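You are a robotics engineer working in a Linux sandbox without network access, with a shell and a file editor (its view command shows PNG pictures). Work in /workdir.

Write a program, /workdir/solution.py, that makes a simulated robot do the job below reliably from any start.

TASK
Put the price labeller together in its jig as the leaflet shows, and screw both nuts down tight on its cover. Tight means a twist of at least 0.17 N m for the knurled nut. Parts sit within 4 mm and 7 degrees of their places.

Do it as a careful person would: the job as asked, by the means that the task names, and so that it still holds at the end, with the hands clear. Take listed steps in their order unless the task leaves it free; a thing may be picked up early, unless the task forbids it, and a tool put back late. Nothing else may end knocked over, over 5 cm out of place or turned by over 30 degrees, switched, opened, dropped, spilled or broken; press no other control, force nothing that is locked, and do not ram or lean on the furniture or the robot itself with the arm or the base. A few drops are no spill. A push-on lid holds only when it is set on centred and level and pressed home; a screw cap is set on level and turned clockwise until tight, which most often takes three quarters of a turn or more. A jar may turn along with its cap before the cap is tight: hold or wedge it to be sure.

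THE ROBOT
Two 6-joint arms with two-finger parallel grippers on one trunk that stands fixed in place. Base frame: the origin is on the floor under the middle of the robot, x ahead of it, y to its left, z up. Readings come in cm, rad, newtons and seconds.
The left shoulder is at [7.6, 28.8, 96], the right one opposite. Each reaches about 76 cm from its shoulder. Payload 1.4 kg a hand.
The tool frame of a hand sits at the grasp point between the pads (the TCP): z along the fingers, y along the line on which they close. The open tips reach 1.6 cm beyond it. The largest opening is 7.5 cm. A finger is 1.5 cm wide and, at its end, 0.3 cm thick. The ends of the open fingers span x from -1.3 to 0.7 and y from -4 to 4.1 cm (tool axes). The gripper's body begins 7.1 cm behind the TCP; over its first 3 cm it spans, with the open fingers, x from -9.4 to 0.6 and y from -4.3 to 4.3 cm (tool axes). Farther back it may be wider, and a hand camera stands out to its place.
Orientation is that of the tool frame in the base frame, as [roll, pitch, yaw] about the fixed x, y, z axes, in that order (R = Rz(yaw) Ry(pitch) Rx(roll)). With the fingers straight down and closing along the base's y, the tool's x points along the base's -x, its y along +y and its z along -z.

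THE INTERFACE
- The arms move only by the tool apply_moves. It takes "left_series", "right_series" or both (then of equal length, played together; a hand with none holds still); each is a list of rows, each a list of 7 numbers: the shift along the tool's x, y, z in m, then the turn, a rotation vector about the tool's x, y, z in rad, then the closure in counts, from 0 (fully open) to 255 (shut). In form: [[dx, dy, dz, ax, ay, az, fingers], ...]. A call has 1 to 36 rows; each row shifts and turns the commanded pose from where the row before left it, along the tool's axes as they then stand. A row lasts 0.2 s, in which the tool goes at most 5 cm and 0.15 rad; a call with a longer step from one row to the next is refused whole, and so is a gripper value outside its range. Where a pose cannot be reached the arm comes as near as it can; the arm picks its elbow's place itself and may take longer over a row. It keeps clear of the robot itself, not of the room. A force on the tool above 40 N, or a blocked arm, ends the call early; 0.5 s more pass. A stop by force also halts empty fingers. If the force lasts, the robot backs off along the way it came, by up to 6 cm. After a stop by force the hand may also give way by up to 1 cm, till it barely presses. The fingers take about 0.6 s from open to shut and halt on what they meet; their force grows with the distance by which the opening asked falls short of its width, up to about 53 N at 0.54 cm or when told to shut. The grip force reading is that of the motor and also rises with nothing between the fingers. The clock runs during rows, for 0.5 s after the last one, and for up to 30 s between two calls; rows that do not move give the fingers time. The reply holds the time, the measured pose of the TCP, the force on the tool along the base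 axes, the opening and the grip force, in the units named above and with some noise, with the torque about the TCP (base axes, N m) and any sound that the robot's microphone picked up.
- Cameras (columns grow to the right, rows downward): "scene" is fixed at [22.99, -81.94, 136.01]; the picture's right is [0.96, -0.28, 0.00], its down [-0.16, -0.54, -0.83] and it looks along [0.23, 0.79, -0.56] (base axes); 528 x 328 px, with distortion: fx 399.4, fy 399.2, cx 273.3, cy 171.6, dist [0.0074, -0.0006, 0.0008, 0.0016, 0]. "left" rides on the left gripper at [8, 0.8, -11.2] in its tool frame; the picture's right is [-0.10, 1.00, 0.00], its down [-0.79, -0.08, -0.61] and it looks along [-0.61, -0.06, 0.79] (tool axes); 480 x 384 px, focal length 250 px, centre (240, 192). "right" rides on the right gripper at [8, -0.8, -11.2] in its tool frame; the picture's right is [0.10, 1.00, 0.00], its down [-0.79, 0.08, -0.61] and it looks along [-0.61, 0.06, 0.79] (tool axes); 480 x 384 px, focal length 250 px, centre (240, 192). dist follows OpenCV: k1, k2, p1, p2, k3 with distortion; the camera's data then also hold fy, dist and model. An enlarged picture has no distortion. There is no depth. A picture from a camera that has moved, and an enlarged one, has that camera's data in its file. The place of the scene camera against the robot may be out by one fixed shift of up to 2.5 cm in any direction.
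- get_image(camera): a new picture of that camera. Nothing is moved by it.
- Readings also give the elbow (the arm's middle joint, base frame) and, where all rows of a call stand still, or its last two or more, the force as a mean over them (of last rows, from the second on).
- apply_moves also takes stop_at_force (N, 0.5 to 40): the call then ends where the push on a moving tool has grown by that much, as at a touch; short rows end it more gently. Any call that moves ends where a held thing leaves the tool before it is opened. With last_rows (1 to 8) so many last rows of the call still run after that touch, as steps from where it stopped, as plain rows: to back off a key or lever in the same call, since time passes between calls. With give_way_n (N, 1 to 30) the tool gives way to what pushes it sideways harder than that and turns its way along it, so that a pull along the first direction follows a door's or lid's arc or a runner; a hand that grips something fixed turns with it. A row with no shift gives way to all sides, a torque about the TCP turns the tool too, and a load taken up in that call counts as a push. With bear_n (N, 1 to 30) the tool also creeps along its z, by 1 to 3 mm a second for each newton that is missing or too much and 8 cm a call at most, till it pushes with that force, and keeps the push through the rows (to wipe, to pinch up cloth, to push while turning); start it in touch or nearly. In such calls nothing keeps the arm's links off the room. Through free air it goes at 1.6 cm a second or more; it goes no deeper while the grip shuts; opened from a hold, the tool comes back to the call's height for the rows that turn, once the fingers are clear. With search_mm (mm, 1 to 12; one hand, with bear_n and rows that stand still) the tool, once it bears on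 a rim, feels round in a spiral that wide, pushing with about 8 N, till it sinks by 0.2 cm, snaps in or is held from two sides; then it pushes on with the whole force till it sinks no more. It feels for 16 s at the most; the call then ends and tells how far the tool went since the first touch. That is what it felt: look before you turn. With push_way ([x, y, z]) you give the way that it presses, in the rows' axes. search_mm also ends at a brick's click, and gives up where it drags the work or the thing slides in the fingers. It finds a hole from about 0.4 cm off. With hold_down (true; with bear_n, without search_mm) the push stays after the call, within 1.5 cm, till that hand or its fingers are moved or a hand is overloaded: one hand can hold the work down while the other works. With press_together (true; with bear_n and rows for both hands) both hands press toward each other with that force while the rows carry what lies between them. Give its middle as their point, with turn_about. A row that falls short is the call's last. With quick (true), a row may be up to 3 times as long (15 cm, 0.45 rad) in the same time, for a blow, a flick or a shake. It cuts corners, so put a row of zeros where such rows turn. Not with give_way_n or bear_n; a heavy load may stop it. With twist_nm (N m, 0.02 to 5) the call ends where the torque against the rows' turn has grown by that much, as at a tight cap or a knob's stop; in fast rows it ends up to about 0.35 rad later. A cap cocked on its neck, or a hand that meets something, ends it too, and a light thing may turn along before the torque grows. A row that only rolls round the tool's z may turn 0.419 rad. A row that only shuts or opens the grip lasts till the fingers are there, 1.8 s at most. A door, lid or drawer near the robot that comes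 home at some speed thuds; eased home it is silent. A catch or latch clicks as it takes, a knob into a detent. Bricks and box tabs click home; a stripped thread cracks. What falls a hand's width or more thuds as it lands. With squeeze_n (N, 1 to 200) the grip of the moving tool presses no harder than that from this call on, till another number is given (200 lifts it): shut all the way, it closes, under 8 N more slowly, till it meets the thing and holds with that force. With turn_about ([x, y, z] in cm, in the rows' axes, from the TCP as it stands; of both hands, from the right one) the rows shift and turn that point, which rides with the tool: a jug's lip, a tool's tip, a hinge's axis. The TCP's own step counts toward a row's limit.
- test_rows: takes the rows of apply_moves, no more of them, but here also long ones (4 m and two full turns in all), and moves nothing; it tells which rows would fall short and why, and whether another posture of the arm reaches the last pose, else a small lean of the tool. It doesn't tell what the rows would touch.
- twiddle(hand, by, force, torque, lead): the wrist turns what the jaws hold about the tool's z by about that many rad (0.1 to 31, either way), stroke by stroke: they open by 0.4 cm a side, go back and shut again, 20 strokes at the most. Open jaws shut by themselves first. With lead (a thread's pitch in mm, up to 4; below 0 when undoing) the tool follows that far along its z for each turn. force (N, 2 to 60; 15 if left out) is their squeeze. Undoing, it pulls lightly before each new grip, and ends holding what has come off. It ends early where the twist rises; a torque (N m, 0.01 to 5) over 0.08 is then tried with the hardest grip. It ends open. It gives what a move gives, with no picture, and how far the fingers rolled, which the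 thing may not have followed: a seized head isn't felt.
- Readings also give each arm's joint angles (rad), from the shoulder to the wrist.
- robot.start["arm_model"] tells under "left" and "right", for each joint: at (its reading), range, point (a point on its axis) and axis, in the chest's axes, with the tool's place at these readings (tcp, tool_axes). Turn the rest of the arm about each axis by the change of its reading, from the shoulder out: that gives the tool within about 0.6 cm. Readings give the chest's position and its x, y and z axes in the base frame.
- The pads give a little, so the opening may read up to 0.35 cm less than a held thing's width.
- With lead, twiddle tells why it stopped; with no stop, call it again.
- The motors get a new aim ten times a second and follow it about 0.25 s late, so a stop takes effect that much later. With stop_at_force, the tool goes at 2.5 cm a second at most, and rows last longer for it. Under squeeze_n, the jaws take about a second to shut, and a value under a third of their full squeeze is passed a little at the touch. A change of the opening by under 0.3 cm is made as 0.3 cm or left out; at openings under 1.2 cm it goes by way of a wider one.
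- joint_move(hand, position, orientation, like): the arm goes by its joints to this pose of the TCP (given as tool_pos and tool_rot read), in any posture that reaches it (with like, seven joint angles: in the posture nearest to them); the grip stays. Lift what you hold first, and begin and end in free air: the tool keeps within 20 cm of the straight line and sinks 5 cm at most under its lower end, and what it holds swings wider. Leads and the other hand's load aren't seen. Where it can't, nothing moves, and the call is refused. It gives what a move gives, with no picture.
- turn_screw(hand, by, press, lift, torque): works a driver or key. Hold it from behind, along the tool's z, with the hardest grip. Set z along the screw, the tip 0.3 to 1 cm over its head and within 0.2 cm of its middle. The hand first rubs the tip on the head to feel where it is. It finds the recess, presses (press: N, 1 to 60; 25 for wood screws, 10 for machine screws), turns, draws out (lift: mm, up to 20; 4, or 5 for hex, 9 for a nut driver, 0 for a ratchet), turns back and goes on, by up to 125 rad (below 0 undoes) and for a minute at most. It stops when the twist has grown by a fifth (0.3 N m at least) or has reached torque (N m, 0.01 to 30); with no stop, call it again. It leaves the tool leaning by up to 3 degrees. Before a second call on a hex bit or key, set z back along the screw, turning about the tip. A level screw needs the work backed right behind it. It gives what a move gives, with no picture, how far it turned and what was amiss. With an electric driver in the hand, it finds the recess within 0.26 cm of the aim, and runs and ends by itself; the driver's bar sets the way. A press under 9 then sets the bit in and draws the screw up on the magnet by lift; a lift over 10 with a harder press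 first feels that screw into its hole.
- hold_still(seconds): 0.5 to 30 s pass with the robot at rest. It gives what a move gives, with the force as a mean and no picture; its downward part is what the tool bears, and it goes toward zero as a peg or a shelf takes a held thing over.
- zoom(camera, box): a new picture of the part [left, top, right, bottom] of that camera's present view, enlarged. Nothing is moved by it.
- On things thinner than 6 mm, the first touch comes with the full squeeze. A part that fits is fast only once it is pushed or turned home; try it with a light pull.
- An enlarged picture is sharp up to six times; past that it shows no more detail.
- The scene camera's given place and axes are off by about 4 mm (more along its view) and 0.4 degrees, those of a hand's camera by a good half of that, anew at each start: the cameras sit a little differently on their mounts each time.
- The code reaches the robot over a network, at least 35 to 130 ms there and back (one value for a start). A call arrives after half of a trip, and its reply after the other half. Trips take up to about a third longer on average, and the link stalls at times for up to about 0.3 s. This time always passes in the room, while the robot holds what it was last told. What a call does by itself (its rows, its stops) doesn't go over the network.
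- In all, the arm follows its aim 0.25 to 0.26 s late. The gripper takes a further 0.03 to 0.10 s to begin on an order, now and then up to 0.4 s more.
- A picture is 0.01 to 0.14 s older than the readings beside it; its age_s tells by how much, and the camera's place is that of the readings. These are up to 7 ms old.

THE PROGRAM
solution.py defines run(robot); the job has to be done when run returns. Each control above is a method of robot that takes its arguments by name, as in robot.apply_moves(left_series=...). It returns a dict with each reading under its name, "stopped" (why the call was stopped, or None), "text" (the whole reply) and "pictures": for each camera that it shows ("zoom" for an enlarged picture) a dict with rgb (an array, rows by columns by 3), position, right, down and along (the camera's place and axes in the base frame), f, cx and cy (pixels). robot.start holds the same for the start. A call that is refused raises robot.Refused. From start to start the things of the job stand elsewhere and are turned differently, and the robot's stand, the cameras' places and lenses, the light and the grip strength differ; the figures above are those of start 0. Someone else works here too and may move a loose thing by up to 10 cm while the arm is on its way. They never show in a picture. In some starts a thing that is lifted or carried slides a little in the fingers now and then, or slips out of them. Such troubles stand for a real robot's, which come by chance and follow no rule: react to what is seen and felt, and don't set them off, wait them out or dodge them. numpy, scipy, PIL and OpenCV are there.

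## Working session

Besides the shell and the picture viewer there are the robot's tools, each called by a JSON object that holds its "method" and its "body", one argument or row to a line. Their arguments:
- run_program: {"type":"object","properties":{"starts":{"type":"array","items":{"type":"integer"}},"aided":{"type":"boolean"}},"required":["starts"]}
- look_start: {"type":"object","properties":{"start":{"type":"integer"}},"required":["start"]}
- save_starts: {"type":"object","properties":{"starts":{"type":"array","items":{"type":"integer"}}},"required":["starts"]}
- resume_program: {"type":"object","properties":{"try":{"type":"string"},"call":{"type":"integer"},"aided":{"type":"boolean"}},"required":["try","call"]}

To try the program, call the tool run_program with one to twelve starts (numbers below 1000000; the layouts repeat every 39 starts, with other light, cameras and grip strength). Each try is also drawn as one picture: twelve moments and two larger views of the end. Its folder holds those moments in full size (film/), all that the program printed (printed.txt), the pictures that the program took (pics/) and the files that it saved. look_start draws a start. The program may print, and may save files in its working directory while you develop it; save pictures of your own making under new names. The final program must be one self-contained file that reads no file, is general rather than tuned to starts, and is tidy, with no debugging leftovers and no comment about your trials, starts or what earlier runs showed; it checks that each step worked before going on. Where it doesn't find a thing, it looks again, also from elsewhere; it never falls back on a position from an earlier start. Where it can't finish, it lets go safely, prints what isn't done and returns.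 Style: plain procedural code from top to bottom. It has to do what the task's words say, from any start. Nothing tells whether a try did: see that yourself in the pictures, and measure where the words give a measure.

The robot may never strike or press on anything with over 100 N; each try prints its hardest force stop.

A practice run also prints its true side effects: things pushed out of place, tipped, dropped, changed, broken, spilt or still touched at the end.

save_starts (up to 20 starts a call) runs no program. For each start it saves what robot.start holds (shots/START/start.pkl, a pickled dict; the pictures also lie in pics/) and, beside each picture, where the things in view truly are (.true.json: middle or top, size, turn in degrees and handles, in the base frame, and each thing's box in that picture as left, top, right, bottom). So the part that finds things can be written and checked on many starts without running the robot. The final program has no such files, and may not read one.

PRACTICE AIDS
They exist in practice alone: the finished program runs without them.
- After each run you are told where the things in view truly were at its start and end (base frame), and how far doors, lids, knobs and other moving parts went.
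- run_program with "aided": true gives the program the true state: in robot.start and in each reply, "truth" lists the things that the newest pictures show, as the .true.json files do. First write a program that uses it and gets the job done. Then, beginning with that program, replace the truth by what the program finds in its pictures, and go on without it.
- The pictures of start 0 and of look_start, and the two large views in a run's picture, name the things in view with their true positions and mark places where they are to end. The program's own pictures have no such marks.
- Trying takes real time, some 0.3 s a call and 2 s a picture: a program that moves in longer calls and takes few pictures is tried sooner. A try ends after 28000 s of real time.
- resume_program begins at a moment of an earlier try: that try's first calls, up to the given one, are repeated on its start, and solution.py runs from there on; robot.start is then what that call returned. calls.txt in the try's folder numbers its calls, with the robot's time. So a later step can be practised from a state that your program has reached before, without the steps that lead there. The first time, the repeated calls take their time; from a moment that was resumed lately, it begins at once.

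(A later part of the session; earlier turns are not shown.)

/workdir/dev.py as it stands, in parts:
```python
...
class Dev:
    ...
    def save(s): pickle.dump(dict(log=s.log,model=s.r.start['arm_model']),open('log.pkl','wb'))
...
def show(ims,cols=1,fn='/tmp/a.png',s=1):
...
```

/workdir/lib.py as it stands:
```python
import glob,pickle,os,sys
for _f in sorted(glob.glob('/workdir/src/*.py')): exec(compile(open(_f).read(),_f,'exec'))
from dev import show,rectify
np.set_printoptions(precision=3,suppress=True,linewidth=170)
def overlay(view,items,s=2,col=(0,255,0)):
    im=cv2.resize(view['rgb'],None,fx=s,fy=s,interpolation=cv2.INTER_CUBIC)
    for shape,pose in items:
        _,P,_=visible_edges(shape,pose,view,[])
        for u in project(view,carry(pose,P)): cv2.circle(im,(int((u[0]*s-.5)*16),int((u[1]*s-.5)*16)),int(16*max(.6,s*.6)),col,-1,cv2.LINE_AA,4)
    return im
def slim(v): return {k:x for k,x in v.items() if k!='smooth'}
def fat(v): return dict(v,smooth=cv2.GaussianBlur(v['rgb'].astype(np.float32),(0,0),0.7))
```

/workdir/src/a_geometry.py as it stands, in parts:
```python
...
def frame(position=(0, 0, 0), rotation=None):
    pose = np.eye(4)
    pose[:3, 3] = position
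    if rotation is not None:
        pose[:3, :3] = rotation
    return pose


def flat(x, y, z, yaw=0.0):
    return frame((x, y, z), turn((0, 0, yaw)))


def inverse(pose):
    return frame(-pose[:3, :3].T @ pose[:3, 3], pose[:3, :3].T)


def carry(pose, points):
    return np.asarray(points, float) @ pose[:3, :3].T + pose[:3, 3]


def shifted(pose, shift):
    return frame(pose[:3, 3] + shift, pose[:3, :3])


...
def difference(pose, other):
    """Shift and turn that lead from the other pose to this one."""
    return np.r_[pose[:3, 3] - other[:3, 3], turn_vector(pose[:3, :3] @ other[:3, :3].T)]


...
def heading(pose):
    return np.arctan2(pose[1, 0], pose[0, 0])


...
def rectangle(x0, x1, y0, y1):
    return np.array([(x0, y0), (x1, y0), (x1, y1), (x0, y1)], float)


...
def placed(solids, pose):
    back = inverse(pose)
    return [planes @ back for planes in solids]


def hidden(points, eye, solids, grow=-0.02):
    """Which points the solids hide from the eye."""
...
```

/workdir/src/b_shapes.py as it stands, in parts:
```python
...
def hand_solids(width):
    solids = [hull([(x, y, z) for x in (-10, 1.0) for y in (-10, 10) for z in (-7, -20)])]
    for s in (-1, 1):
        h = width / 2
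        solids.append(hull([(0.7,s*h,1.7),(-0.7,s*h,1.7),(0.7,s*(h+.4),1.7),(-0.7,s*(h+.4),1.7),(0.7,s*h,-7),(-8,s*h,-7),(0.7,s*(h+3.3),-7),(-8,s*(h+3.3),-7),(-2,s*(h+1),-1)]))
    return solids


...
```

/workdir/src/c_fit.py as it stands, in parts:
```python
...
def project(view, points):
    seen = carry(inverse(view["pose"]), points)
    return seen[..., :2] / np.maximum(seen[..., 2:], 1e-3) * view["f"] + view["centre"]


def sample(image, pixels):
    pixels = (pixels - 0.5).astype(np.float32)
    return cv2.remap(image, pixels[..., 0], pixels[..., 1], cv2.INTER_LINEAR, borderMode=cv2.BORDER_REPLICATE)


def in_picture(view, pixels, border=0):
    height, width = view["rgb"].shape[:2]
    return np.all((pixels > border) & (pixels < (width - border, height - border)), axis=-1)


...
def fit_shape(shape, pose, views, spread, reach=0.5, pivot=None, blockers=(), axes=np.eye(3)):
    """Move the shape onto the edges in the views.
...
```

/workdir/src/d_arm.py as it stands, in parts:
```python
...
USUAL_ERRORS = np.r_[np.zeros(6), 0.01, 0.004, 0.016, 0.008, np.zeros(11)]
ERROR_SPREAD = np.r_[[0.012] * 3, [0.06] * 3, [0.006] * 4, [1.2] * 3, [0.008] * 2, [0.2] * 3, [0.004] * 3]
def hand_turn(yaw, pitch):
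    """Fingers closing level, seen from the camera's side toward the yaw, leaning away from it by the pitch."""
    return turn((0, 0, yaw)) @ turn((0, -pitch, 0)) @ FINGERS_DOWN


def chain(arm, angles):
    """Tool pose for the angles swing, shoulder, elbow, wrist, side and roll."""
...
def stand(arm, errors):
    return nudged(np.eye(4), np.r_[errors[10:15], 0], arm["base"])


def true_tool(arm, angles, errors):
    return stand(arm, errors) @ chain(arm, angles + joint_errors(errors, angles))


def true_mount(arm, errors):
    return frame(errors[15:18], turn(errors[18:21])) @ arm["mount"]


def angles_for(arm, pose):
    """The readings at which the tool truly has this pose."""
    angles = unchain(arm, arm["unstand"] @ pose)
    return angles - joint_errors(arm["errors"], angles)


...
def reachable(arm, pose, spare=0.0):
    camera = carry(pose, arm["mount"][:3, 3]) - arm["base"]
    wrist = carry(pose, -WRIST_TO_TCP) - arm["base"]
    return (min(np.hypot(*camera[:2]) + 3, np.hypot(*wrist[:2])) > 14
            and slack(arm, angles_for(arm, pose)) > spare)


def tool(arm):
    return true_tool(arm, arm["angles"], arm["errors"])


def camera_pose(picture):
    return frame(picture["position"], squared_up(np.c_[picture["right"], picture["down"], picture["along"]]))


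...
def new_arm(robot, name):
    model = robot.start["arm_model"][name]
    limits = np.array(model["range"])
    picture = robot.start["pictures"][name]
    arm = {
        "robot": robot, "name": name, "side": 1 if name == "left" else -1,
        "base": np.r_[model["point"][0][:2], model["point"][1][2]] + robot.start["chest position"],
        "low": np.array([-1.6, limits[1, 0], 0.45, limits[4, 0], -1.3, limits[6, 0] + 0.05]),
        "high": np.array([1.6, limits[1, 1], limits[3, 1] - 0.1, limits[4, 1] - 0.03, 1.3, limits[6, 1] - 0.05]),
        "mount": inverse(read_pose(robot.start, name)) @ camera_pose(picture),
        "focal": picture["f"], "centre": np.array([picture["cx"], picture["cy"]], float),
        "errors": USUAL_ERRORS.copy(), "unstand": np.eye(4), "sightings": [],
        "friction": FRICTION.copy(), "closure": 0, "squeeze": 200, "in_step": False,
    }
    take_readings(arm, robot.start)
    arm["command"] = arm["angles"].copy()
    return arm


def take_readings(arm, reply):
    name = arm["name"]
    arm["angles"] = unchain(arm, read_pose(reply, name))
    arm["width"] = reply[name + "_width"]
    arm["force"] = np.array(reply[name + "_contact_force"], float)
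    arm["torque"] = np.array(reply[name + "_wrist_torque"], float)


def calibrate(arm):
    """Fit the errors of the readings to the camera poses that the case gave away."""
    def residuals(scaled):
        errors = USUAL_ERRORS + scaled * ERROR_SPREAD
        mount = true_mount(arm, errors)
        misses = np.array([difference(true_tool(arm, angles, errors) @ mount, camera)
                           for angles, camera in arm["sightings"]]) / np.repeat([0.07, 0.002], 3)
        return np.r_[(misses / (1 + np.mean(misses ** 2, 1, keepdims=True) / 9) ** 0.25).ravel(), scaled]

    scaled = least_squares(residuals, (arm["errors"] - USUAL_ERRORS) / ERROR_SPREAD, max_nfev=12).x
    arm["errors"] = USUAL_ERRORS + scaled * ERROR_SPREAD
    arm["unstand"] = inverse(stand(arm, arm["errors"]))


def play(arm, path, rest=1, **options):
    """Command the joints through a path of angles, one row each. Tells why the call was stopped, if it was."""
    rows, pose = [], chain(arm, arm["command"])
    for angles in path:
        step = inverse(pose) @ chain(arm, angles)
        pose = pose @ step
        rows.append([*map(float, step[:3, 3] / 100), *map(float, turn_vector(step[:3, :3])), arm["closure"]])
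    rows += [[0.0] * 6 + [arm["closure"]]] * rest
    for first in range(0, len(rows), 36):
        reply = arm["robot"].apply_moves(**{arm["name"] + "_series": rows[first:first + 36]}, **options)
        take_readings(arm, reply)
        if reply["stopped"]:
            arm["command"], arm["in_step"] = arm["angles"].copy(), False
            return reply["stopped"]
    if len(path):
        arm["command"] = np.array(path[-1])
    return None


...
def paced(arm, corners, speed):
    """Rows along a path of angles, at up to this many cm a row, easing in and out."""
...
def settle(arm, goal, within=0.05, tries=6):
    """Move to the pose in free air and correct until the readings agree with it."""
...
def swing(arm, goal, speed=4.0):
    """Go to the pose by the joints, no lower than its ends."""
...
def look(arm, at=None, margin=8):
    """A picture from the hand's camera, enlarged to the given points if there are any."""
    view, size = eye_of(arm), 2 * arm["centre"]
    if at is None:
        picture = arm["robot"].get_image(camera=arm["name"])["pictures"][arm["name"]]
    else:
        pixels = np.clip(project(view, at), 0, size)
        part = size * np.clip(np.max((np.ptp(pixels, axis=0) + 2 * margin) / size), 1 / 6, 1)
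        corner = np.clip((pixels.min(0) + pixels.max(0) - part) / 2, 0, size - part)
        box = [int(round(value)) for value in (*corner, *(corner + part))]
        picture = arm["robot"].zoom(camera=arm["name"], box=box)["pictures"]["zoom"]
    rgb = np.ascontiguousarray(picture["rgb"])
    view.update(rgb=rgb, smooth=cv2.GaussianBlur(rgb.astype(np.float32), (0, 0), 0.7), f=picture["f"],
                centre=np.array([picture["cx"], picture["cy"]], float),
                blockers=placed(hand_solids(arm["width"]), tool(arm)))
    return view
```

```bash
cd /workdir; python - <<'E'
import re
s=open('src/d_arm.py').read()
old=s[s.index('def calibrate(arm):'):s.index('def play(arm')]
new='''def calibrate(arm, jig, anchored):
    """Fit the errors of the readings to the camera poses that the case gave away. Gives the jig's pose."""
    def residuals(values):
        errors, place = USUAL_ERRORS + values[3:] * ERROR_SPREAD, jig @ flat(*values[:2], 0, values[2])
        mount = true_mount(arm, errors)
        misses = np.array([difference(true_tool(arm, angles, errors) @ mount, place @ camera)
                           for angles, camera in arm["sightings"]]) / np.repeat([0.07, 0.002], 3)
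        misses /= (1 + np.mean(misses ** 2, 1, keepdims=True) / 9) ** 0.25
        return np.r_[misses.ravel(), values[3:], values[:3] * (1e5 if anchored else 0.1)]

    values = least_squares(residuals, np.r_[0, 0, 0, (arm["errors"] - USUAL_ERRORS) / ERROR_SPREAD], max_nfev=15).x
    arm["errors"] = USUAL_ERRORS + values[3:] * ERROR_SPREAD
    arm["unstand"] = inverse(stand(arm, arm["errors"]))
    return jig if anchored else jig @ flat(*values[:2], 0, values[2])


'''
s=s.replace(old,new)
open('src/d_arm.py','w').write(s)
E
cat > src/e_jig.py <<'E'

# ---------------------------------------------------------------- finding the jig, and learning the arms' errors from it

TABLE = 74.0


def top_view(view, corner, size, height, per_cm):
    """The picture as seen from above on a level plane (rows along x), and which of it the camera sees."""
    x, y = np.meshgrid(*(start + (np.arange(int(span * per_cm)) + 0.5) / per_cm for start, span in zip(corner, size)),
                       indexing="ij")
    points = np.dstack([x, y, 0 * x + height])
    pixels = project(view, points)
    return sample(view["smooth"], pixels), in_picture(view, pixels, 1) & (sample(view["free"], pixels) > 0.99)


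def is_orange(rgb):
    red, green, blue = np.moveaxis(rgb, -1, 0)
    return (red > 50) & (green < 0.68 * red) & (blue < 0.5 * red)


def filled(corners, pose, half, per_cm):
    """A square mask, half cm each way, of an outline at a pose."""
    mask = np.zeros((2 * int(half * per_cm) + 1,) * 2, np.float32)
    points = (corners @ pose[:2, :2].T + pose[:2, 3]) * per_cm + int(half * per_cm)
    return cv2.fillPoly(mask, [np.rint(points[:, ::-1] * 16).astype(np.int32)], 1, shift=4)


def guess_jig(view):
    """Where the picture shows the case's orange outline on a dark plate."""
    corner, per_cm = np.array([10.0, -55.0]), 2
    rgb, seen = top_view(view, corner, (90, 110), TABLE + 2, per_cm)
    orange = (is_orange(rgb) & seen).astype(np.float32)
    dark = ((rgb.max(2) < 0.7 * np.median(rgb.max(2)[seen])) & seen).astype(np.float32) * (1 - orange)
    best = (0, None)
    for yaw in np.radians(np.arange(-180, 180, 8)):
        case = filled(OUTLINE, flat(0, 0, 0, yaw), 16, per_cm)
        plate = filled(rectangle(-7, 7, -14, 14), flat(0, 0, 0, yaw), 16, per_cm) - case
        match = (cv2.filter2D(orange, -1, case / case.sum()) * cv2.filter2D(dark, -1, plate / plate.sum()))
        at = np.unravel_index(match.argmax(), match.shape)
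        best = max(best, (match[at], flat(*(corner + (np.array(at) + 0.5) / per_cm), TABLE, yaw)), key=lambda b: b[0])
    return best[1] if best[0] > 0.15 else None


def pose_facing(arm, target, yaw, pitch, distance, ahead=0.28):
    """The tool pose that has the target at this distance from the camera, in the free part of the picture."""
    rotation = hand_turn(yaw, pitch)
    seen = arm["mount"][:3, 3] * (1, 0, 1) + distance * np.array([-np.sin(ahead), 0, np.cos(ahead)])
    return frame(target - rotation @ seen, rotation)


def bearing(arm, point):
    return np.arctan2(point[1] - arm["base"][1], point[0] - arm["base"][0])


def viewpoint(arm, target, distance, aside=0.0, pitch=0.0, lowest=TABLE + 9):
    """The reachable pose that comes nearest to facing the target in this way."""
    options = [(abs(more) + 0.6 * abs(less * aside) + abs(np.log(farther)), more, less, farther)
               for more in np.arange(0, 0.95, 0.07) for less in (0, 0.25, 0.5, 0.75, 1) for farther in (1, 1.15, 1.35, 0.87)]
    for _, more, less, farther in sorted(options):
        pose = pose_facing(arm, target, bearing(arm, target) + aside * (1 - less), pitch + more, distance * farther)
        if pose[2, 3] > lowest and reachable(arm, pose, 0.08):
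            return pose
    return None


def case_corners(jig):
    return carry(jig, [(x, y, z) for x, y in OUTLINE for z in (1, 5)])


def sight_case(arm, jig, doubt, shape=CASE):
    """Where the case is by this arm's reckoning, from a new picture. Doubt is the camera's error in rad."""
    view = look(arm, case_corners(jig), 8 + 250 * doubt)
    eye = view["pose"][:3, 3]
    distance = np.linalg.norm(eye - jig[:3, 3])
    for share in (1, 0.4, 2):
        spread = share * doubt * np.repeat([12, 1], 3)
        pose, score, _ = fit_shape(shape, jig, [view], spread, 1.5 * share * doubt * distance, eye)
        pose, score, count = fit_shape(shape, pose, [view], np.repeat([0.4, 0.02], 3), 0.4)
        if score > 0.62 and count > 200:
            arm["sightings"].append((arm["angles"].copy(), inverse(pose) @ view["pose"]))
            return pose
    return None


def park(arm):
    swing(arm, frame(arm["base"] + (19, 13 * arm["side"], 4), hand_turn(0.5 * arm["side"], 0.1)))


def find_jig(arm):
    """Look over the table until the case shows."""
    for x, y, aside in ((48, 0, 0.5), (48, -12, 0.0), (48, 12, 0.7), (58, 0, 0.3), (38, 0, 0.3)):
        swing(arm, viewpoint(arm, np.array([x, y * -arm["side"], TABLE]), 40, aside * arm["side"]))
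        view = look(arm)
        guess = guess_jig(view)
        if guess is not None:
            pose = fit_shape(CASE, guess, [view], [1.5, 1.5, 1.5, 0.06, 0.06, 0.06], 2.0)[0]
            pose = sight_case(arm, pose, 0.02)
            if pose is not None:
                return flat(*pose[:2, 3], TABLE, heading(pose))
    return None


def learn_errors(arm, jig, anchored):
    """Look at the case from all round. Gives the jig's pose, or None if too few of the looks fitted."""
    jig = calibrate(arm, jig, anchored)
    middle = carry(jig, (0, 0, 2))
    for distance, aside, pitch in ((32, 0.4, 0.1), (30, -0.3, 0), (27, -1.2, 0), (25, -1.7, -0.1), (36, -0.8, 0.5),
                                   (34, 0, 0.8), (34, 0.7, 0.55), (25, 1.5, 0), (24, 0.6, -0.1), (26, 0.1, 0.45)):
        pose = viewpoint(arm, middle, distance, aside * arm["side"], pitch)
        if pose is not None and not swing(arm, pose):
            if sight_case(arm, jig, 0.05 / len(arm["sightings"]) ** 0.8) is not None:
                jig = calibrate(arm, jig, anchored)
    return jig if len(arm["sightings"]) > 5 else None
E
python - <<'E'
s=open('/workdir/src/d_arm.py').read()
s=s.replace('''                blockers=placed(hand_solids(arm["width"]), tool(arm)))
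    return view
''','''                blockers=placed(hand_solids(arm["width"]), tool(arm)))
    v, u = np.mgrid[4:rgb.shape[0]:8, 4:rgb.shape[1]:8]
    rays = np.c_[(np.c_[u.ravel(), v.ravel()] - view["centre"]) / view["f"], np.ones(u.size)]
    covered = hidden(carry(view["pose"], 25 * rays), view["pose"][:3, 3], view["blockers"], grow=0.25)
    view["free"] = cv2.resize((~covered).reshape(u.shape).astype(np.float32), rgb.shape[1::-1])
    return view
''')
open('/workdir/src/d_arm.py','w').write(s)
E
cat > solution.py <<'E'
import sys; sys.path.insert(0,'/workdir')
from lib import *
import lib,time
def run(robot):
    arms={h:new_arm(robot,h) for h in HANDS}
    for a in arms.values(): park(a)
    jig=None
    for h in HANDS:
        a=arms[h];t=time.time()
        own=find_jig(a)
        print(h,'found',None if own is None else (own[:3,3],np.degrees(heading(own))))
        jig=learn_errors(a,own if jig is None else jig,jig is not None)
        m=true_mount(a,a['errors'])
        print(len(a['sightings']),jig[:3,3],np.degrees(heading(jig)).round(2),'rms',np.std([difference(true_tool(a,q,a['errors'])@m,jig@c) for q,c in a['sightings']],0)*[10,10,10,57,57,57],round(time.time()-t))
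        print(a['errors'])
        if h=='right':
            rng=np.random.default_rng(0)
            G=frame(carry(jig,(-3,0,9)),hand_turn(0.4,0.35));swing(a,G)
            for k in range(8):
                G=shifted(G,rng.normal(size=3)*(0.1 if k%2 else 1))
                es=[]
                for i in range(5):
                    settle(a,G,tries=1);es.append(np.linalg.norm(tool(a)[:3,3]-G[:3,3])*10)
                print(np.array(es).round(2),a['friction']*1000)
        park(a)
E
```

```text
(no output)
```

{"method": "run_program", "body": {
  "starts": [0,4]
}}

```text
start 0: the program crashed; ended at 12 s after 7 calls; force stops 0; side effects: none; picture: runs/006_start0/film.png
truly, at the start (base frame, cm): label roll middle [69.9, 25.2, 75.6], turned -19.0 degrees; feed wheel middle [35.4, 15.9, 75.0], turned -136.0 degrees; ink roller middle [35.4, 27.7, 75.0], turned 15.0 degrees; print head middle [55.0, 25.5, 75.9], turned -90.0 degrees; return spring middle [36.5, 4.5, 74.6], turned 179.0 degrees; squeeze lever middle [41.7, -6.2, 75.0], turned -68.0 degrees; labeller cover middle [53.5, -38.6, 76.1], turned 1.0 degrees; knurled nut middle [34.8, -4.0, 74.6], turned -125.0 degrees; knurled nut middle [66.2, -11.7, 74.6], turned -49.0 degrees; labeller case middle [56.2, -8.9, 77.3], turned -90.0 degrees; labeller jig middle [56.0, -9.0, 75.2], turned -90.0 degrees; labeller parts board middle [53.5, 21.0, 75.2], turned -90.0 degrees
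truly, at the end (base frame, cm): label roll middle [69.9, 25.2, 75.6], turned -19.0 degrees; print head middle [55.0, 25.5, 75.9], turned -90.0 degrees; squeeze lever middle [41.7, -6.2, 75.0], turned -68.0 degrees; labeller cover middle [53.5, -38.6, 76.1], turned 1.0 degrees; knurled nut middle [66.2, -11.7, 74.6], turned -49.0 degrees; labeller case middle [56.2, -8.9, 77.3], turned -90.0 degrees; labeller jig middle [56.0, -9.0, 75.2], turned -90.0 degrees; labeller parts board middle [53.5, 21.0, 75.2], turned -90.0 degrees; cover board middle [53.4, -35.3, 74.8], turned -89.0 degrees
Traceback (most recent call last):
  File "solution.py", line 10, in run
    own=find_jig(a)
  File "/workdir/src/e_jig.py", line 97, in find_jig
    pose = sight_case(arm, pose, 0.02)
  File "/workdir/src/e_jig.py", line 77, in sight_case
    pose, score, _ = fit_shape(shape, jig, [view], spread, 1.5 * share * doubt * distance, eye)
                     ~~~~~~~~~^^^^^^^^^^^^^^^^^^^^^^^^^^^^^^^^^^^^^^^^^^^^^^^^^^^^^^^^^^^^^^^^^
  File "/workdir/src/c_fit.py", line 108, in fit_shape
    widths = [reach] * (reach > 0.2) + [reach / 2] * (reach > 0.6) + [0.15, 0.08, 0.05, 0.03]
             ~~~~~~~~^~~~~~~~~~~~~~~
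TypeError: can't multiply sequence by non-int of type 'numpy.bool'

start 4: the program crashed; ended at 11 s after 7 calls; force stops 0; side effects: none; picture: runs/006_start4/film.png
truly, at the start (base frame, cm): label roll middle [29.4, 43.2, 75.6], turned 174.0 degrees; feed wheel middle [30.0, 8.9, 75.0], turned -106.0 degrees; ink roller middle [38.5, 23.9, 75.8], turned -39.0 degrees; print head middle [34.8, 28.5, 75.9], turned 119.0 degrees; return spring middle [54.7, 28.4, 74.6], turned -94.0 degrees; squeeze lever middle [45.0, 45.0, 75.0], turned 1.0 degrees; labeller cover middle [35.5, -33.5, 76.1], turned 2.0 degrees; knurled nut middle [26.3, -13.1, 74.6], turned -44.0 degrees; knurled nut middle [43.4, -23.7, 75.4], turned 48.0 degrees; labeller case middle [41.2, 1.1, 77.3], turned -90.0 degrees; labeller jig middle [41.0, 1.0, 75.2], turned -90.0 degrees; labeller parts board middle [37.7, 31.8, 75.2], turned -90.0 degrees; cover board middle [35.4, -30.2, 74.8], turned -88.0 degrees; labeller leaflet middle [67.0, 1.6, 87.3], turned -83.0 degrees; small toilet cleaner bottle middle [56.6, 55.1, 82.9], turned 78.0 degrees
truly, at the end (base frame, cm): feed wheel middle [30.0, 8.9, 75.0], turned -106.0 degrees; ink roller middle [38.5, 23.9, 75.8], turned -39.0 degrees; print head middle [34.8, 28.5, 75.9], turned 119.0 degrees; return spring middle [54.7, 28.4, 74.6], turned -94.0 degrees; squeeze lever middle [45.0, 45.0, 75.0], turned 1.0 degrees; labeller cover middle [35.5, -33.5, 76.1], turned 2.0 degrees; knurled nut middle [26.3, -13.1, 74.6], turned -44.0 degrees; knurled nut middle [43.4, -23.7, 75.4], turned 48.0 degrees; labeller case middle [41.2, 1.1, 77.3], turned -90.0 degrees; labeller jig middle [41.0, 1.0, 75.2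], turned -90.0 degrees; cover board middle [35.4, -30.2, 74.8], turned -88.0 degrees; labeller leaflet middle [67.0, 1.6, 87.3], turned -83.0 degrees; cistern block box middle [51.0, -48.5, 78.1], turned -86.0 degrees; labeller parts board middle [37.7, 31.8, 75.2], turned -90.0 degrees; yellow display tray left front ear middle [46.1, -63.9, 74.1], turned to 0.0 degrees (shut 90.0, open 0.0); cistern block box middle [60.0, -48.0, 78.1], turned -96.0 degrees
truly, parts that move: yellow display tray left front ear turns from 90 (shut) to 0 (open) degrees: 0 at the start, 0 to 0 on the way, 0 at the end
Traceback (most recent call last):
  File "solution.py", line 10, in run
    own=find_jig(a)
  File "/workdir/src/e_jig.py", line 97, in find_jig
    pose = sight_case(arm, pose, 0.02)
  File "/workdir/src/e_jig.py", line 77, in sight_case
    pose, score, _ = fit_shape(shape, jig, [view], spread, 1.5 * share * doubt * distance, eye)
                     ~~~~~~~~~^^^^^^^^^^^^^^^^^^^^^^^^^^^^^^^^^^^^^^^^^^^^^^^^^^^^^^^^^^^^^^^^^
  File "/workdir/src/c_fit.py", line 108, in fit_shape
    widths = [reach] * (reach > 0.2) + [reach / 2] * (reach > 0.6) + [0.15, 0.08, 0.05, 0.03]
             ~~~~~~~~^~~~~~~~~~~~~~~
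TypeError: can't multiply sequence by non-int of type 'numpy.bool'
```

```bash
cd /workdir; sed -i 's|widths = \[reach\] \* (reach > 0.2) + \[reach / 2\] \* (reach > 0.6) + \[0.15, 0.08, 0.05, 0.03\]|widths = [width for width in (reach, reach / 2.5) if width > 0.2] + [0.15, 0.08, 0.05, 0.03]|' src/c_fit.py; grep -n "widths =" src/c_fit.py
```

```text
108:    widths = [width for width in (reach, reach / 2.5) if width > 0.2] + [0.15, 0.08, 0.05, 0.03]
```

{"method": "run_program", "body": {
  "starts": [0],
  "aided": true
}}

```text
start 0: the program ran to its end; ended at 122 s after 93 calls; force stops 0; side effects: none; picture: runs/007_start0/film.png
truly, at the start (base frame, cm): label roll middle [69.9, 25.2, 75.6], turned -19.0 degrees; feed wheel middle [35.4, 15.9, 75.0], turned -136.0 degrees; ink roller middle [35.4, 27.7, 75.0], turned 15.0 degrees; print head middle [55.0, 25.5, 75.9], turned -90.0 degrees; return spring middle [36.5, 4.5, 74.6], turned 179.0 degrees; squeeze lever middle [41.7, -6.2, 75.0], turned -68.0 degrees; labeller cover middle [53.5, -38.6, 76.1], turned 1.0 degrees; knurled nut middle [34.8, -4.0, 74.6], turned -125.0 degrees; knurled nut middle [66.2, -11.7, 74.6], turned -49.0 degrees; labeller case middle [56.2, -8.9, 77.3], turned -90.0 degrees; labeller jig middle [56.0, -9.0, 75.2], turned -90.0 degrees; labeller parts board middle [53.5, 21.0, 75.2], turned -90.0 degrees
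truly, at the end (base frame, cm): label roll middle [69.9, 25.2, 75.6], turned -19.0 degrees; print head middle [55.0, 25.5, 75.9], turned -90.0 degrees; squeeze lever middle [41.7, -6.2, 75.0], turned -68.0 degrees; labeller cover middle [53.5, -38.6, 76.1], turned 1.0 degrees; knurled nut middle [66.2, -11.7, 74.6], turned -49.0 degrees; cover board middle [53.4, -35.3, 74.8], turned -89.0 degrees; bleach ticket middle [58.6, 52.2, 77.1], turned -90.0 degrees; labeller parts board middle [53.5, 21.0, 75.2], turned -90.0 degrees; bathroom cleaner ticket middle [58.6, 61.8, 77.1], turned -90.0 degrees
left found (array([54.714, -9.289, 74.   ]), np.float64(0.9950376387985334))
11 [56.297 -8.443 74.   ] 0.55 rms [0.627 0.528 0.407 0.086 0.077 0.113] 24
[-0.    -0.003  0.005 -0.012  0.024 -0.02   0.009  0.004  0.013  0.005 -0.    -0.    -0.114 -0.002 -0.008 -0.36   0.337  0.256 -0.003 -0.001 -0.001]
right found (array([56.009, -6.773, 74.   ]), np.float64(3.7387422208579038))
11 [56.297 -8.443 74.   ] 0.55 rms [0.76  0.959 0.294 0.049 0.045 0.111] 24
[ 0.02  -0.004  0.002  0.03  -0.026 -0.068  0.007  0.004  0.012  0.005  1.433 -0.176  0.145  0.001  0.001  0.05  -0.083  0.03  -0.001 -0.001  0.   ]
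[0.59 0.62 0.65 1.87 0.95] [1.138 8.935 5.946 5.153 2.37  2.499]
[1.69 1.75 1.14 3.97 2.55] [0.916 9.783 8.362 6.804 2.022 1.957]
[1.01 1.67 1.27 1.32 0.62] [1.591 6.524 5.421 5.853 1.527 1.394]
[1.15 0.7  0.71 0.79 0.66] [ 2.122 11.547 12.973 10.286  3.602  1.54 ]
[0.92 0.8  1.01 1.29 2.56] [2.141 7.559 6.266 3.783 1.233 2.899]
[1.67 0.91 0.71 1.47 1.16] [ 3.136  9.471 11.112  4.365  4.563  3.264]
[1.87 0.96 0.99 2.35 5.15] [ 1.311 10.217  4.871  7.541  1.853  2.621]
[0.65 2.87 2.72 1.02 1.1 ] [0.954 7.741 6.451 4.585 1.342 2.284]
```

```bash
cd /workdir; cat > solution.py <<'E'
import sys; sys.path.insert(0,'/workdir')
from lib import *
def run(robot):
    arms={h:new_arm(robot,h) for h in HANDS}
    park(arms['left']);a=arms['right']
    G=frame((48,-10,86),hand_turn(0.4,0.35));swing(a,G)
    L=[];q0=a['command'].copy()
    def go(q,rest=1,tag=0):
        play(a,[q],rest=rest);L.append(np.r_[tag,q-q0,a['angles']-q0,a['force']])
    x=0
    for d in [1]*12+[-1]*24+[1]*20:
        x+=d*0.0015;go(q0+x)
    for k in range(3):
        take_readings(a,robot.hold_still(seconds=1.5));L.append(np.r_[1,a['command']-q0,a['angles']-q0,a['force']])
    rng=np.random.default_rng(0)
    for k in range(60):
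        q=q0+rng.normal(size=6)*rng.choice([0.004,0.01,0.02])
        play(a,paced(a,[a['command'],q],2.5),rest=1);L.append(np.r_[2,q-q0,a['angles']-q0,a['force']])
    np.save('L.npy',np.array(L))
E
```

```text
(no output)
```

{"method": "run_program", "body": {
  "starts": [0],
  "aided": true
}}

```text
start 0: the program ran to its end; ended at 141 s after 123 calls; force stops 0; side effects: none; picture: runs/008_start0/film.png
truly, at the start (base frame, cm): label roll middle [69.9, 25.2, 75.6], turned -19.0 degrees; feed wheel middle [35.4, 15.9, 75.0], turned -136.0 degrees; ink roller middle [35.4, 27.7, 75.0], turned 15.0 degrees; print head middle [55.0, 25.5, 75.9], turned -90.0 degrees; return spring middle [36.5, 4.5, 74.6], turned 179.0 degrees; squeeze lever middle [41.7, -6.2, 75.0], turned -68.0 degrees; labeller cover middle [53.5, -38.6, 76.1], turned 1.0 degrees; knurled nut middle [34.8, -4.0, 74.6], turned -125.0 degrees; knurled nut middle [66.2, -11.7, 74.6], turned -49.0 degrees; labeller case middle [56.2, -8.9, 77.3], turned -90.0 degrees; labeller jig middle [56.0, -9.0, 75.2], turned -90.0 degrees; labeller parts board middle [53.5, 21.0, 75.2], turned -90.0 degrees
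truly, at the end (base frame, cm): label roll middle [69.9, 25.2, 75.6], turned -19.0 degrees; feed wheel middle [35.4, 15.9, 75.0], turned -136.0 degrees; ink roller middle [35.4, 27.7, 75.0], turned 15.0 degrees; print head middle [55.0, 25.5, 75.9], turned -90.0 degrees; return spring middle [36.5, 4.5, 74.6], turned 179.0 degrees; squeeze lever middle [41.7, -6.2, 75.0], turned -68.0 degrees; labeller cover middle [53.5, -38.6, 76.1], turned 1.0 degrees; knurled nut middle [34.8, -4.0, 74.6], turned -125.0 degrees; knurled nut middle [66.2, -11.7, 74.6], turned -49.0 degrees; labeller case middle [56.2, -8.9, 77.3], turned -90.0 degrees; labeller jig middle [56.0, -9.0, 75.2], turned -90.0 degrees; cover board middle [53.4, -35.3, 74.8], turned -89.0 degrees; labeller leaflet middle [83.0, -4.0, 87.3], turned -82.0 degrees; labeller parts board middle [53.5, 21.0, 75.2], turned -90.0 degrees; bleach ticket middle [58.6, 52.2, 77.1], turned -90.0 degrees
```

```bash
cd /workdir; cat > plot.py <<'E'
import numpy as np,cv2
COL=[(220,0,0),(0,140,0),(0,0,230),(200,120,0),(150,0,170),(0,160,160),(90,90,90)]
def plot(series,w=420,h=300,title='',dots=False):
    im=np.full((h,w,3),255,np.uint8)
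    S=[(np.arange(len(s)),np.array(s)) if not isinstance(s,tuple) else tuple(map(np.array,s)) for s in series]
    X=np.concatenate([s[0] for s in S]);Y=np.concatenate([s[1] for s in S])
    x0,x1,y0,y1=X.min(),X.max()+1e-9,Y.min(),Y.max()+1e-9
    f=lambda x,y:(int(40+(x-x0)/(x1-x0)*(w-50)),int(h-20-(y-y0)/(y1-y0)*(h-40)))
    for a,b,v in((x0,x1,0),(y0,y1,1)):
        st=10**np.floor(np.log10((b-a)/3));st*=[m for m in(1,2,5,10) if (b-a)/st/m<9][0]
        for t in np.arange(np.ceil(a/st)*st,b,st):
            p,q=(f(x0,t),f(x1,t)) if v else (f(t,y0),f(t,y1))
            cv2.line(im,p,q,(150,150,150) if abs(t)<st/9 else (225,225,225),1);cv2.putText(im,f'{round(t,6):g}',(2,p[1]+4) if v else (p[0]-8,h-5),0,.35,(0,0,0),1)
    for k,(x,y) in enumerate(S):
        P=[f(*p) for p in zip(x,y)]
        for i,p in enumerate(P):
            cv2.circle(im,p,2,COL[k%7],-1)
            if i and not dots: cv2.line(im,P[i-1],p,COL[k%7],1)
    cv2.putText(im,title,(45,13),0,.45,(0,0,0),1)
    return im
E
python - <<'E'
from lib import *;from plot import plot
L=np.load('runs/008_start0/L.npy');A=L[L[:,0]<2]*1000;B=L[L[:,0]==2]*1000
ims=[plot([(A[:,1+j],A[:,7+j])],title=f'j{j+1} meas vs cmd') for j in range(6)]
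ims+=[plot([(B[1:,1+j]-B[:-1,7+j],np.diff(B[:,7+j]))],title=f'j{j+1} moved vs (cmd-before)',dots=True) for j in range(6)]
show(ims,3)
E
```

```text
(no output)
```

View /tmp/a.png

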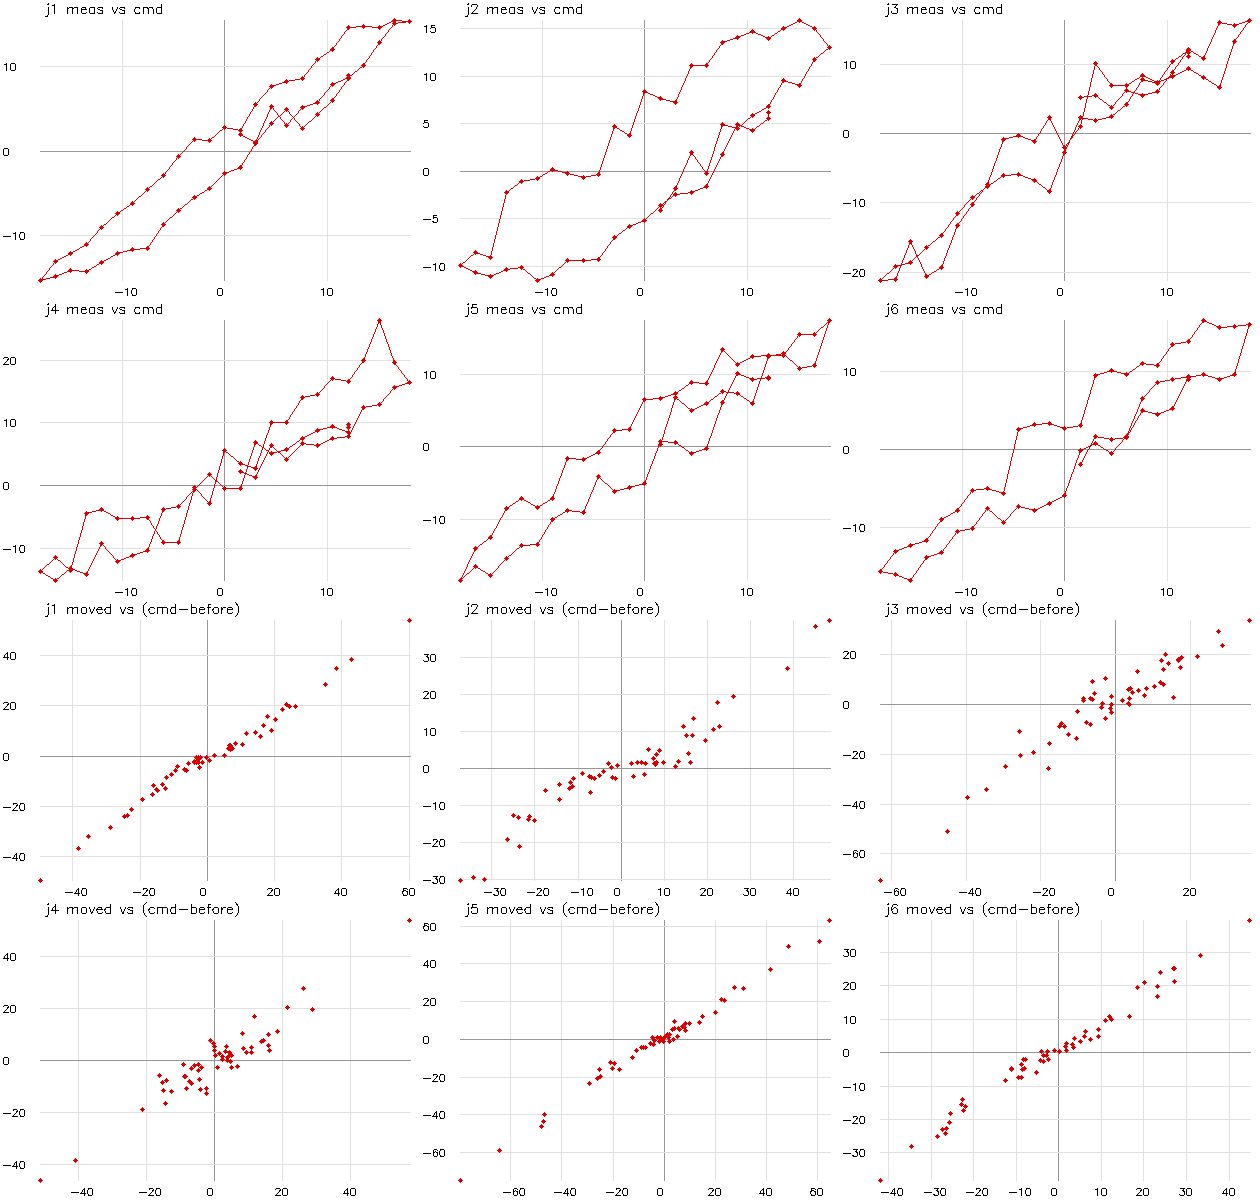

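```bash
cd /workdir; python - <<'E'
from lib import *;from plot import plot
class R: pass
r=R();r.start=pickle.load(open('shots/0/start.pkl','rb'));a=new_arm(r,'right')
q0=angles_for(a,frame((48,-10,86),hand_turn(0.4,0.35)));print(q0)
L=np.load('runs/008_start0/L.npy');T0=chain(a,q0)
C=np.array([difference(chain(a,q0+l[1:7]),T0) for l in L])*[10,10,10,1000,1000,1000];M=np.array([difference(chain(a,q0+l[7:13]),T0) for l in L])*[10,10,10,1000,1000,1000]
A=L[:,0]<2;B=~A
ims=[plot([C[A,j],M[A,j],(M-C)[A,j]],title='xyzabc'[j]) for j in range(6)]
ims+=[plot([L[A,13+j]],title='F'+'xyz'[j]) for j in range(3)]
show(ims,3);print((M-C)[B].std(0),(M-C)[B].mean(0)); print(M[A][-4:])
E
sed -n 10,14p runs/008_start0/calls.txt | cut -c1-400
```

```text
[ 0.446  0.651  1.423  0.702 -0.016 -0.043]
[1.456 1.697 3.081 5.219 7.949 5.309] [-0.012 -0.408 -0.13   0.729  0.37   0.515]
[[-7.918  1.876 -6.247 -6.261 26.025 20.573]
 [-8.018  1.876 -6.347 -6.658 26.943 20.571]
 [-8.018  1.876 -6.347 -6.658 26.943 20.571]
 [-8.118  1.976 -6.447 -6.658 26.943 20.571]]
10 13.7 s apply_moves
11 14.8 s apply_moves
12 15.8 s apply_moves
13 16.8 s apply_moves
14 17.9 s apply_moves
```

View /tmp/a.png

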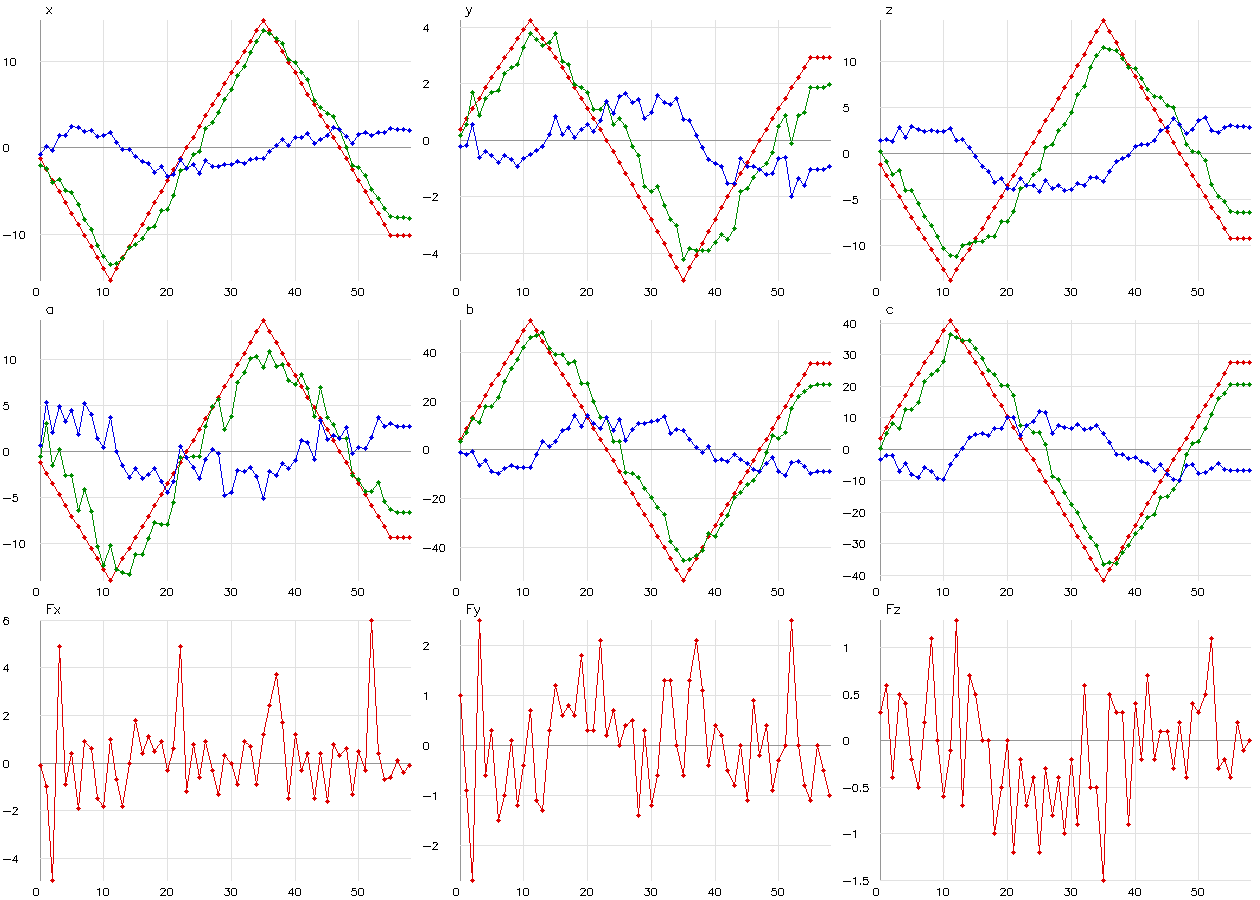

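```bash
cd /workdir; cat > solution.py <<'E'
import sys; sys.path.insert(0,'/workdir')
from lib import *
def run(robot):
    arms={h:new_arm(robot,h) for h in HANDS}
    park(arms['left']);a=arms['right']
    G=frame((48,-10,86),hand_turn(0.4,0.35));swing(a,G)
    L=[];q0=a['command'].copy()
    def rec(tag): L.append(np.r_[tag,a['command']-q0,a['angles']-q0,a['force']])
    for k in range(14): play(a,[],rest=1);rec(0)
    x=0
    for d in [1]*10+[-1]*20+[1]*10:
        x+=d*0.0015;play(a,[q0+x],rest=6);rec(1)
    rng=np.random.default_rng(0)
    for k in range(24):
        q=q0+rng.normal(size=6)*0.015
        play(a,paced(a,[a['command'],q],2.5)+[q+FRICTION*1.6*(1-i/12)*(-1)**i for i in range(12) for _ in range(2)]+[q],rest=2);rec(2)
    x=0
    for d in [1]*10+[-1]*20+[1]*10:
        x+=d*0.0015;play(a,[q0+x],rest=0);take_readings(a,robot.hold_still(seconds=1.0));rec(3)
    np.save('L.npy',np.array(L))
E
```

```text
(no output)
```

{"method": "run_program", "body": {
  "starts": [0],
  "aided": true
}}

```text
start 0: the program ran to its end; ended at 351 s after 162 calls; force stops 0; side effects: none; picture: runs/009_start0/film.png
truly, at the start (base frame, cm): label roll middle [69.9, 25.2, 75.6], turned -19.0 degrees; feed wheel middle [35.4, 15.9, 75.0], turned -136.0 degrees; ink roller middle [35.4, 27.7, 75.0], turned 15.0 degrees; print head middle [55.0, 25.5, 75.9], turned -90.0 degrees; return spring middle [36.5, 4.5, 74.6], turned 179.0 degrees; squeeze lever middle [41.7, -6.2, 75.0], turned -68.0 degrees; labeller cover middle [53.5, -38.6, 76.1], turned 1.0 degrees; knurled nut middle [34.8, -4.0, 74.6], turned -125.0 degrees; knurled nut middle [66.2, -11.7, 74.6], turned -49.0 degrees; labeller case middle [56.2, -8.9, 77.3],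 turned -90.0 degrees; labeller jig middle [56.0, -9.0, 75.2], turned -90.0 degrees; labeller parts board middle [53.5, 21.0, 75.2], turned -90.0 degrees
truly, at the end (base frame, cm): label roll middle [69.9, 25.2, 75.6], turned -19.0 degrees; feed wheel middle [35.4, 15.9, 75.0], turned -136.0 degrees; ink roller middle [35.4, 27.7, 75.0], turned 15.0 degrees; print head middle [55.0, 25.5, 75.9], turned -90.0 degrees; return spring middle [36.5, 4.5, 74.6], turned 179.0 degrees; squeeze lever middle [41.7, -6.2, 75.0], turned -68.0 degrees; labeller cover middle [53.5, -38.6, 76.1], turned 1.0 degrees; knurled nut middle [34.8, -4.0, 74.6], turned -125.0 degrees; knurled nut middle [66.2, -11.7, 74.6], turned -49.0 degrees; labeller case middle [56.2, -8.9, 77.3], turned -90.0 degrees; labeller jig middle [56.0, -9.0, 75.2], turned -90.0 degrees; cover board middle [53.4, -35.3, 74.8], turned -89.0 degrees; labeller parts board middle [53.5, 21.0, 75.2], turned -90.0 degrees; labeller leaflet middle [83.0, -4.0, 87.3], turned -82.0 degrees; bleach ticket middle [58.6, 52.2, 77.1], turned -90.0 degrees
```

```bash
cd /workdir; python - <<'E'
from lib import *;from plot import plot
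class R: pass
r=R();r.start=pickle.load(open('shots/0/start.pkl','rb'));a=new_arm(r,'right')
q0=angles_for(a,frame((48,-10,86),hand_turn(0.4,0.35)))
L=np.load('runs/009_start0/L.npy');T0=chain(a,q0)
C=np.array([difference(chain(a,q0+l[1:7]),T0) for l in L])*[10,10,10,1000,1000,1000];M=np.array([difference(chain(a,q0+l[7:13]),T0) for l in L])*[10,10,10,1000,1000,1000]
ims=[plot([(M-C)[:,j] for j in range(3)],w=1260,title='xyz lag'),plot([(L[:,7+j]-L[:,1+j])*1000 for j in range(3)],w=1260,title='j123'),plot([(L[:,7+j]-L[:,1+j])*1000 for j in range(3,6)],w=1260,title='j456')]
show(ims,1)
E
```

```text
(no output)
```

View /tmp/a.png

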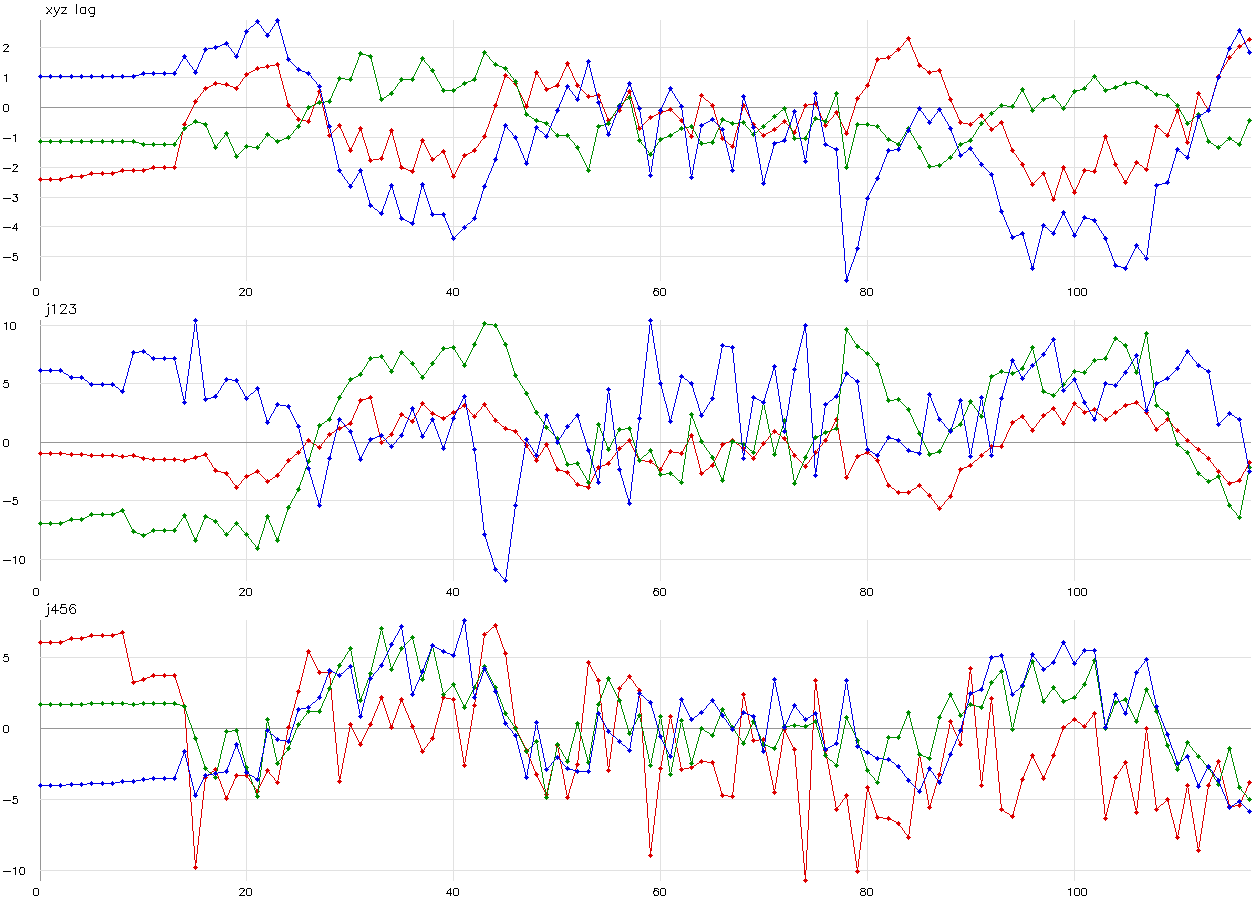

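```bash
cd /workdir; cat > solution.py <<'E'
import sys; sys.path.insert(0,'/workdir')
from lib import *
def run(robot):
    arms={h:new_arm(robot,h) for h in HANDS}
    park(arms['left']);a=arms['right']
    jig=find_jig(a);jig=calibrate(a,jig,False)
    G=viewpoint(a,carry(jig,(0,0,2)),22,-0.2,0.2);swing(a,G)
    p=sight_case(a,jig,0.05);print(p)
    L=[];q0=a['command'].copy();x=0
    for d in [1]*12+[-1]*24+[1]*12:
        x+=d*0.0012;play(a,[q0+x],rest=1)
        r=robot.hold_still(seconds=0.5);take_readings(a,r)
        v=look(a,case_corners(p));pic=robot.zoom(camera='right',box=[0,0,80,64])['pictures']['zoom']
        p,s,n=fit_shape(CASE,p,[v],np.repeat([0.3,0.01],3),0.15)
        L.append(dict(cmd=a['command'].copy(),q=a['angles'].copy(),j=r['right_joint angles'],cam=inverse(p)@v['pose'],s=s,given=camera_pose(pic),p=p))
    pickle.dump((L,a['mount']),open('L.pkl','wb'))
E
```

```text
(no output)
```

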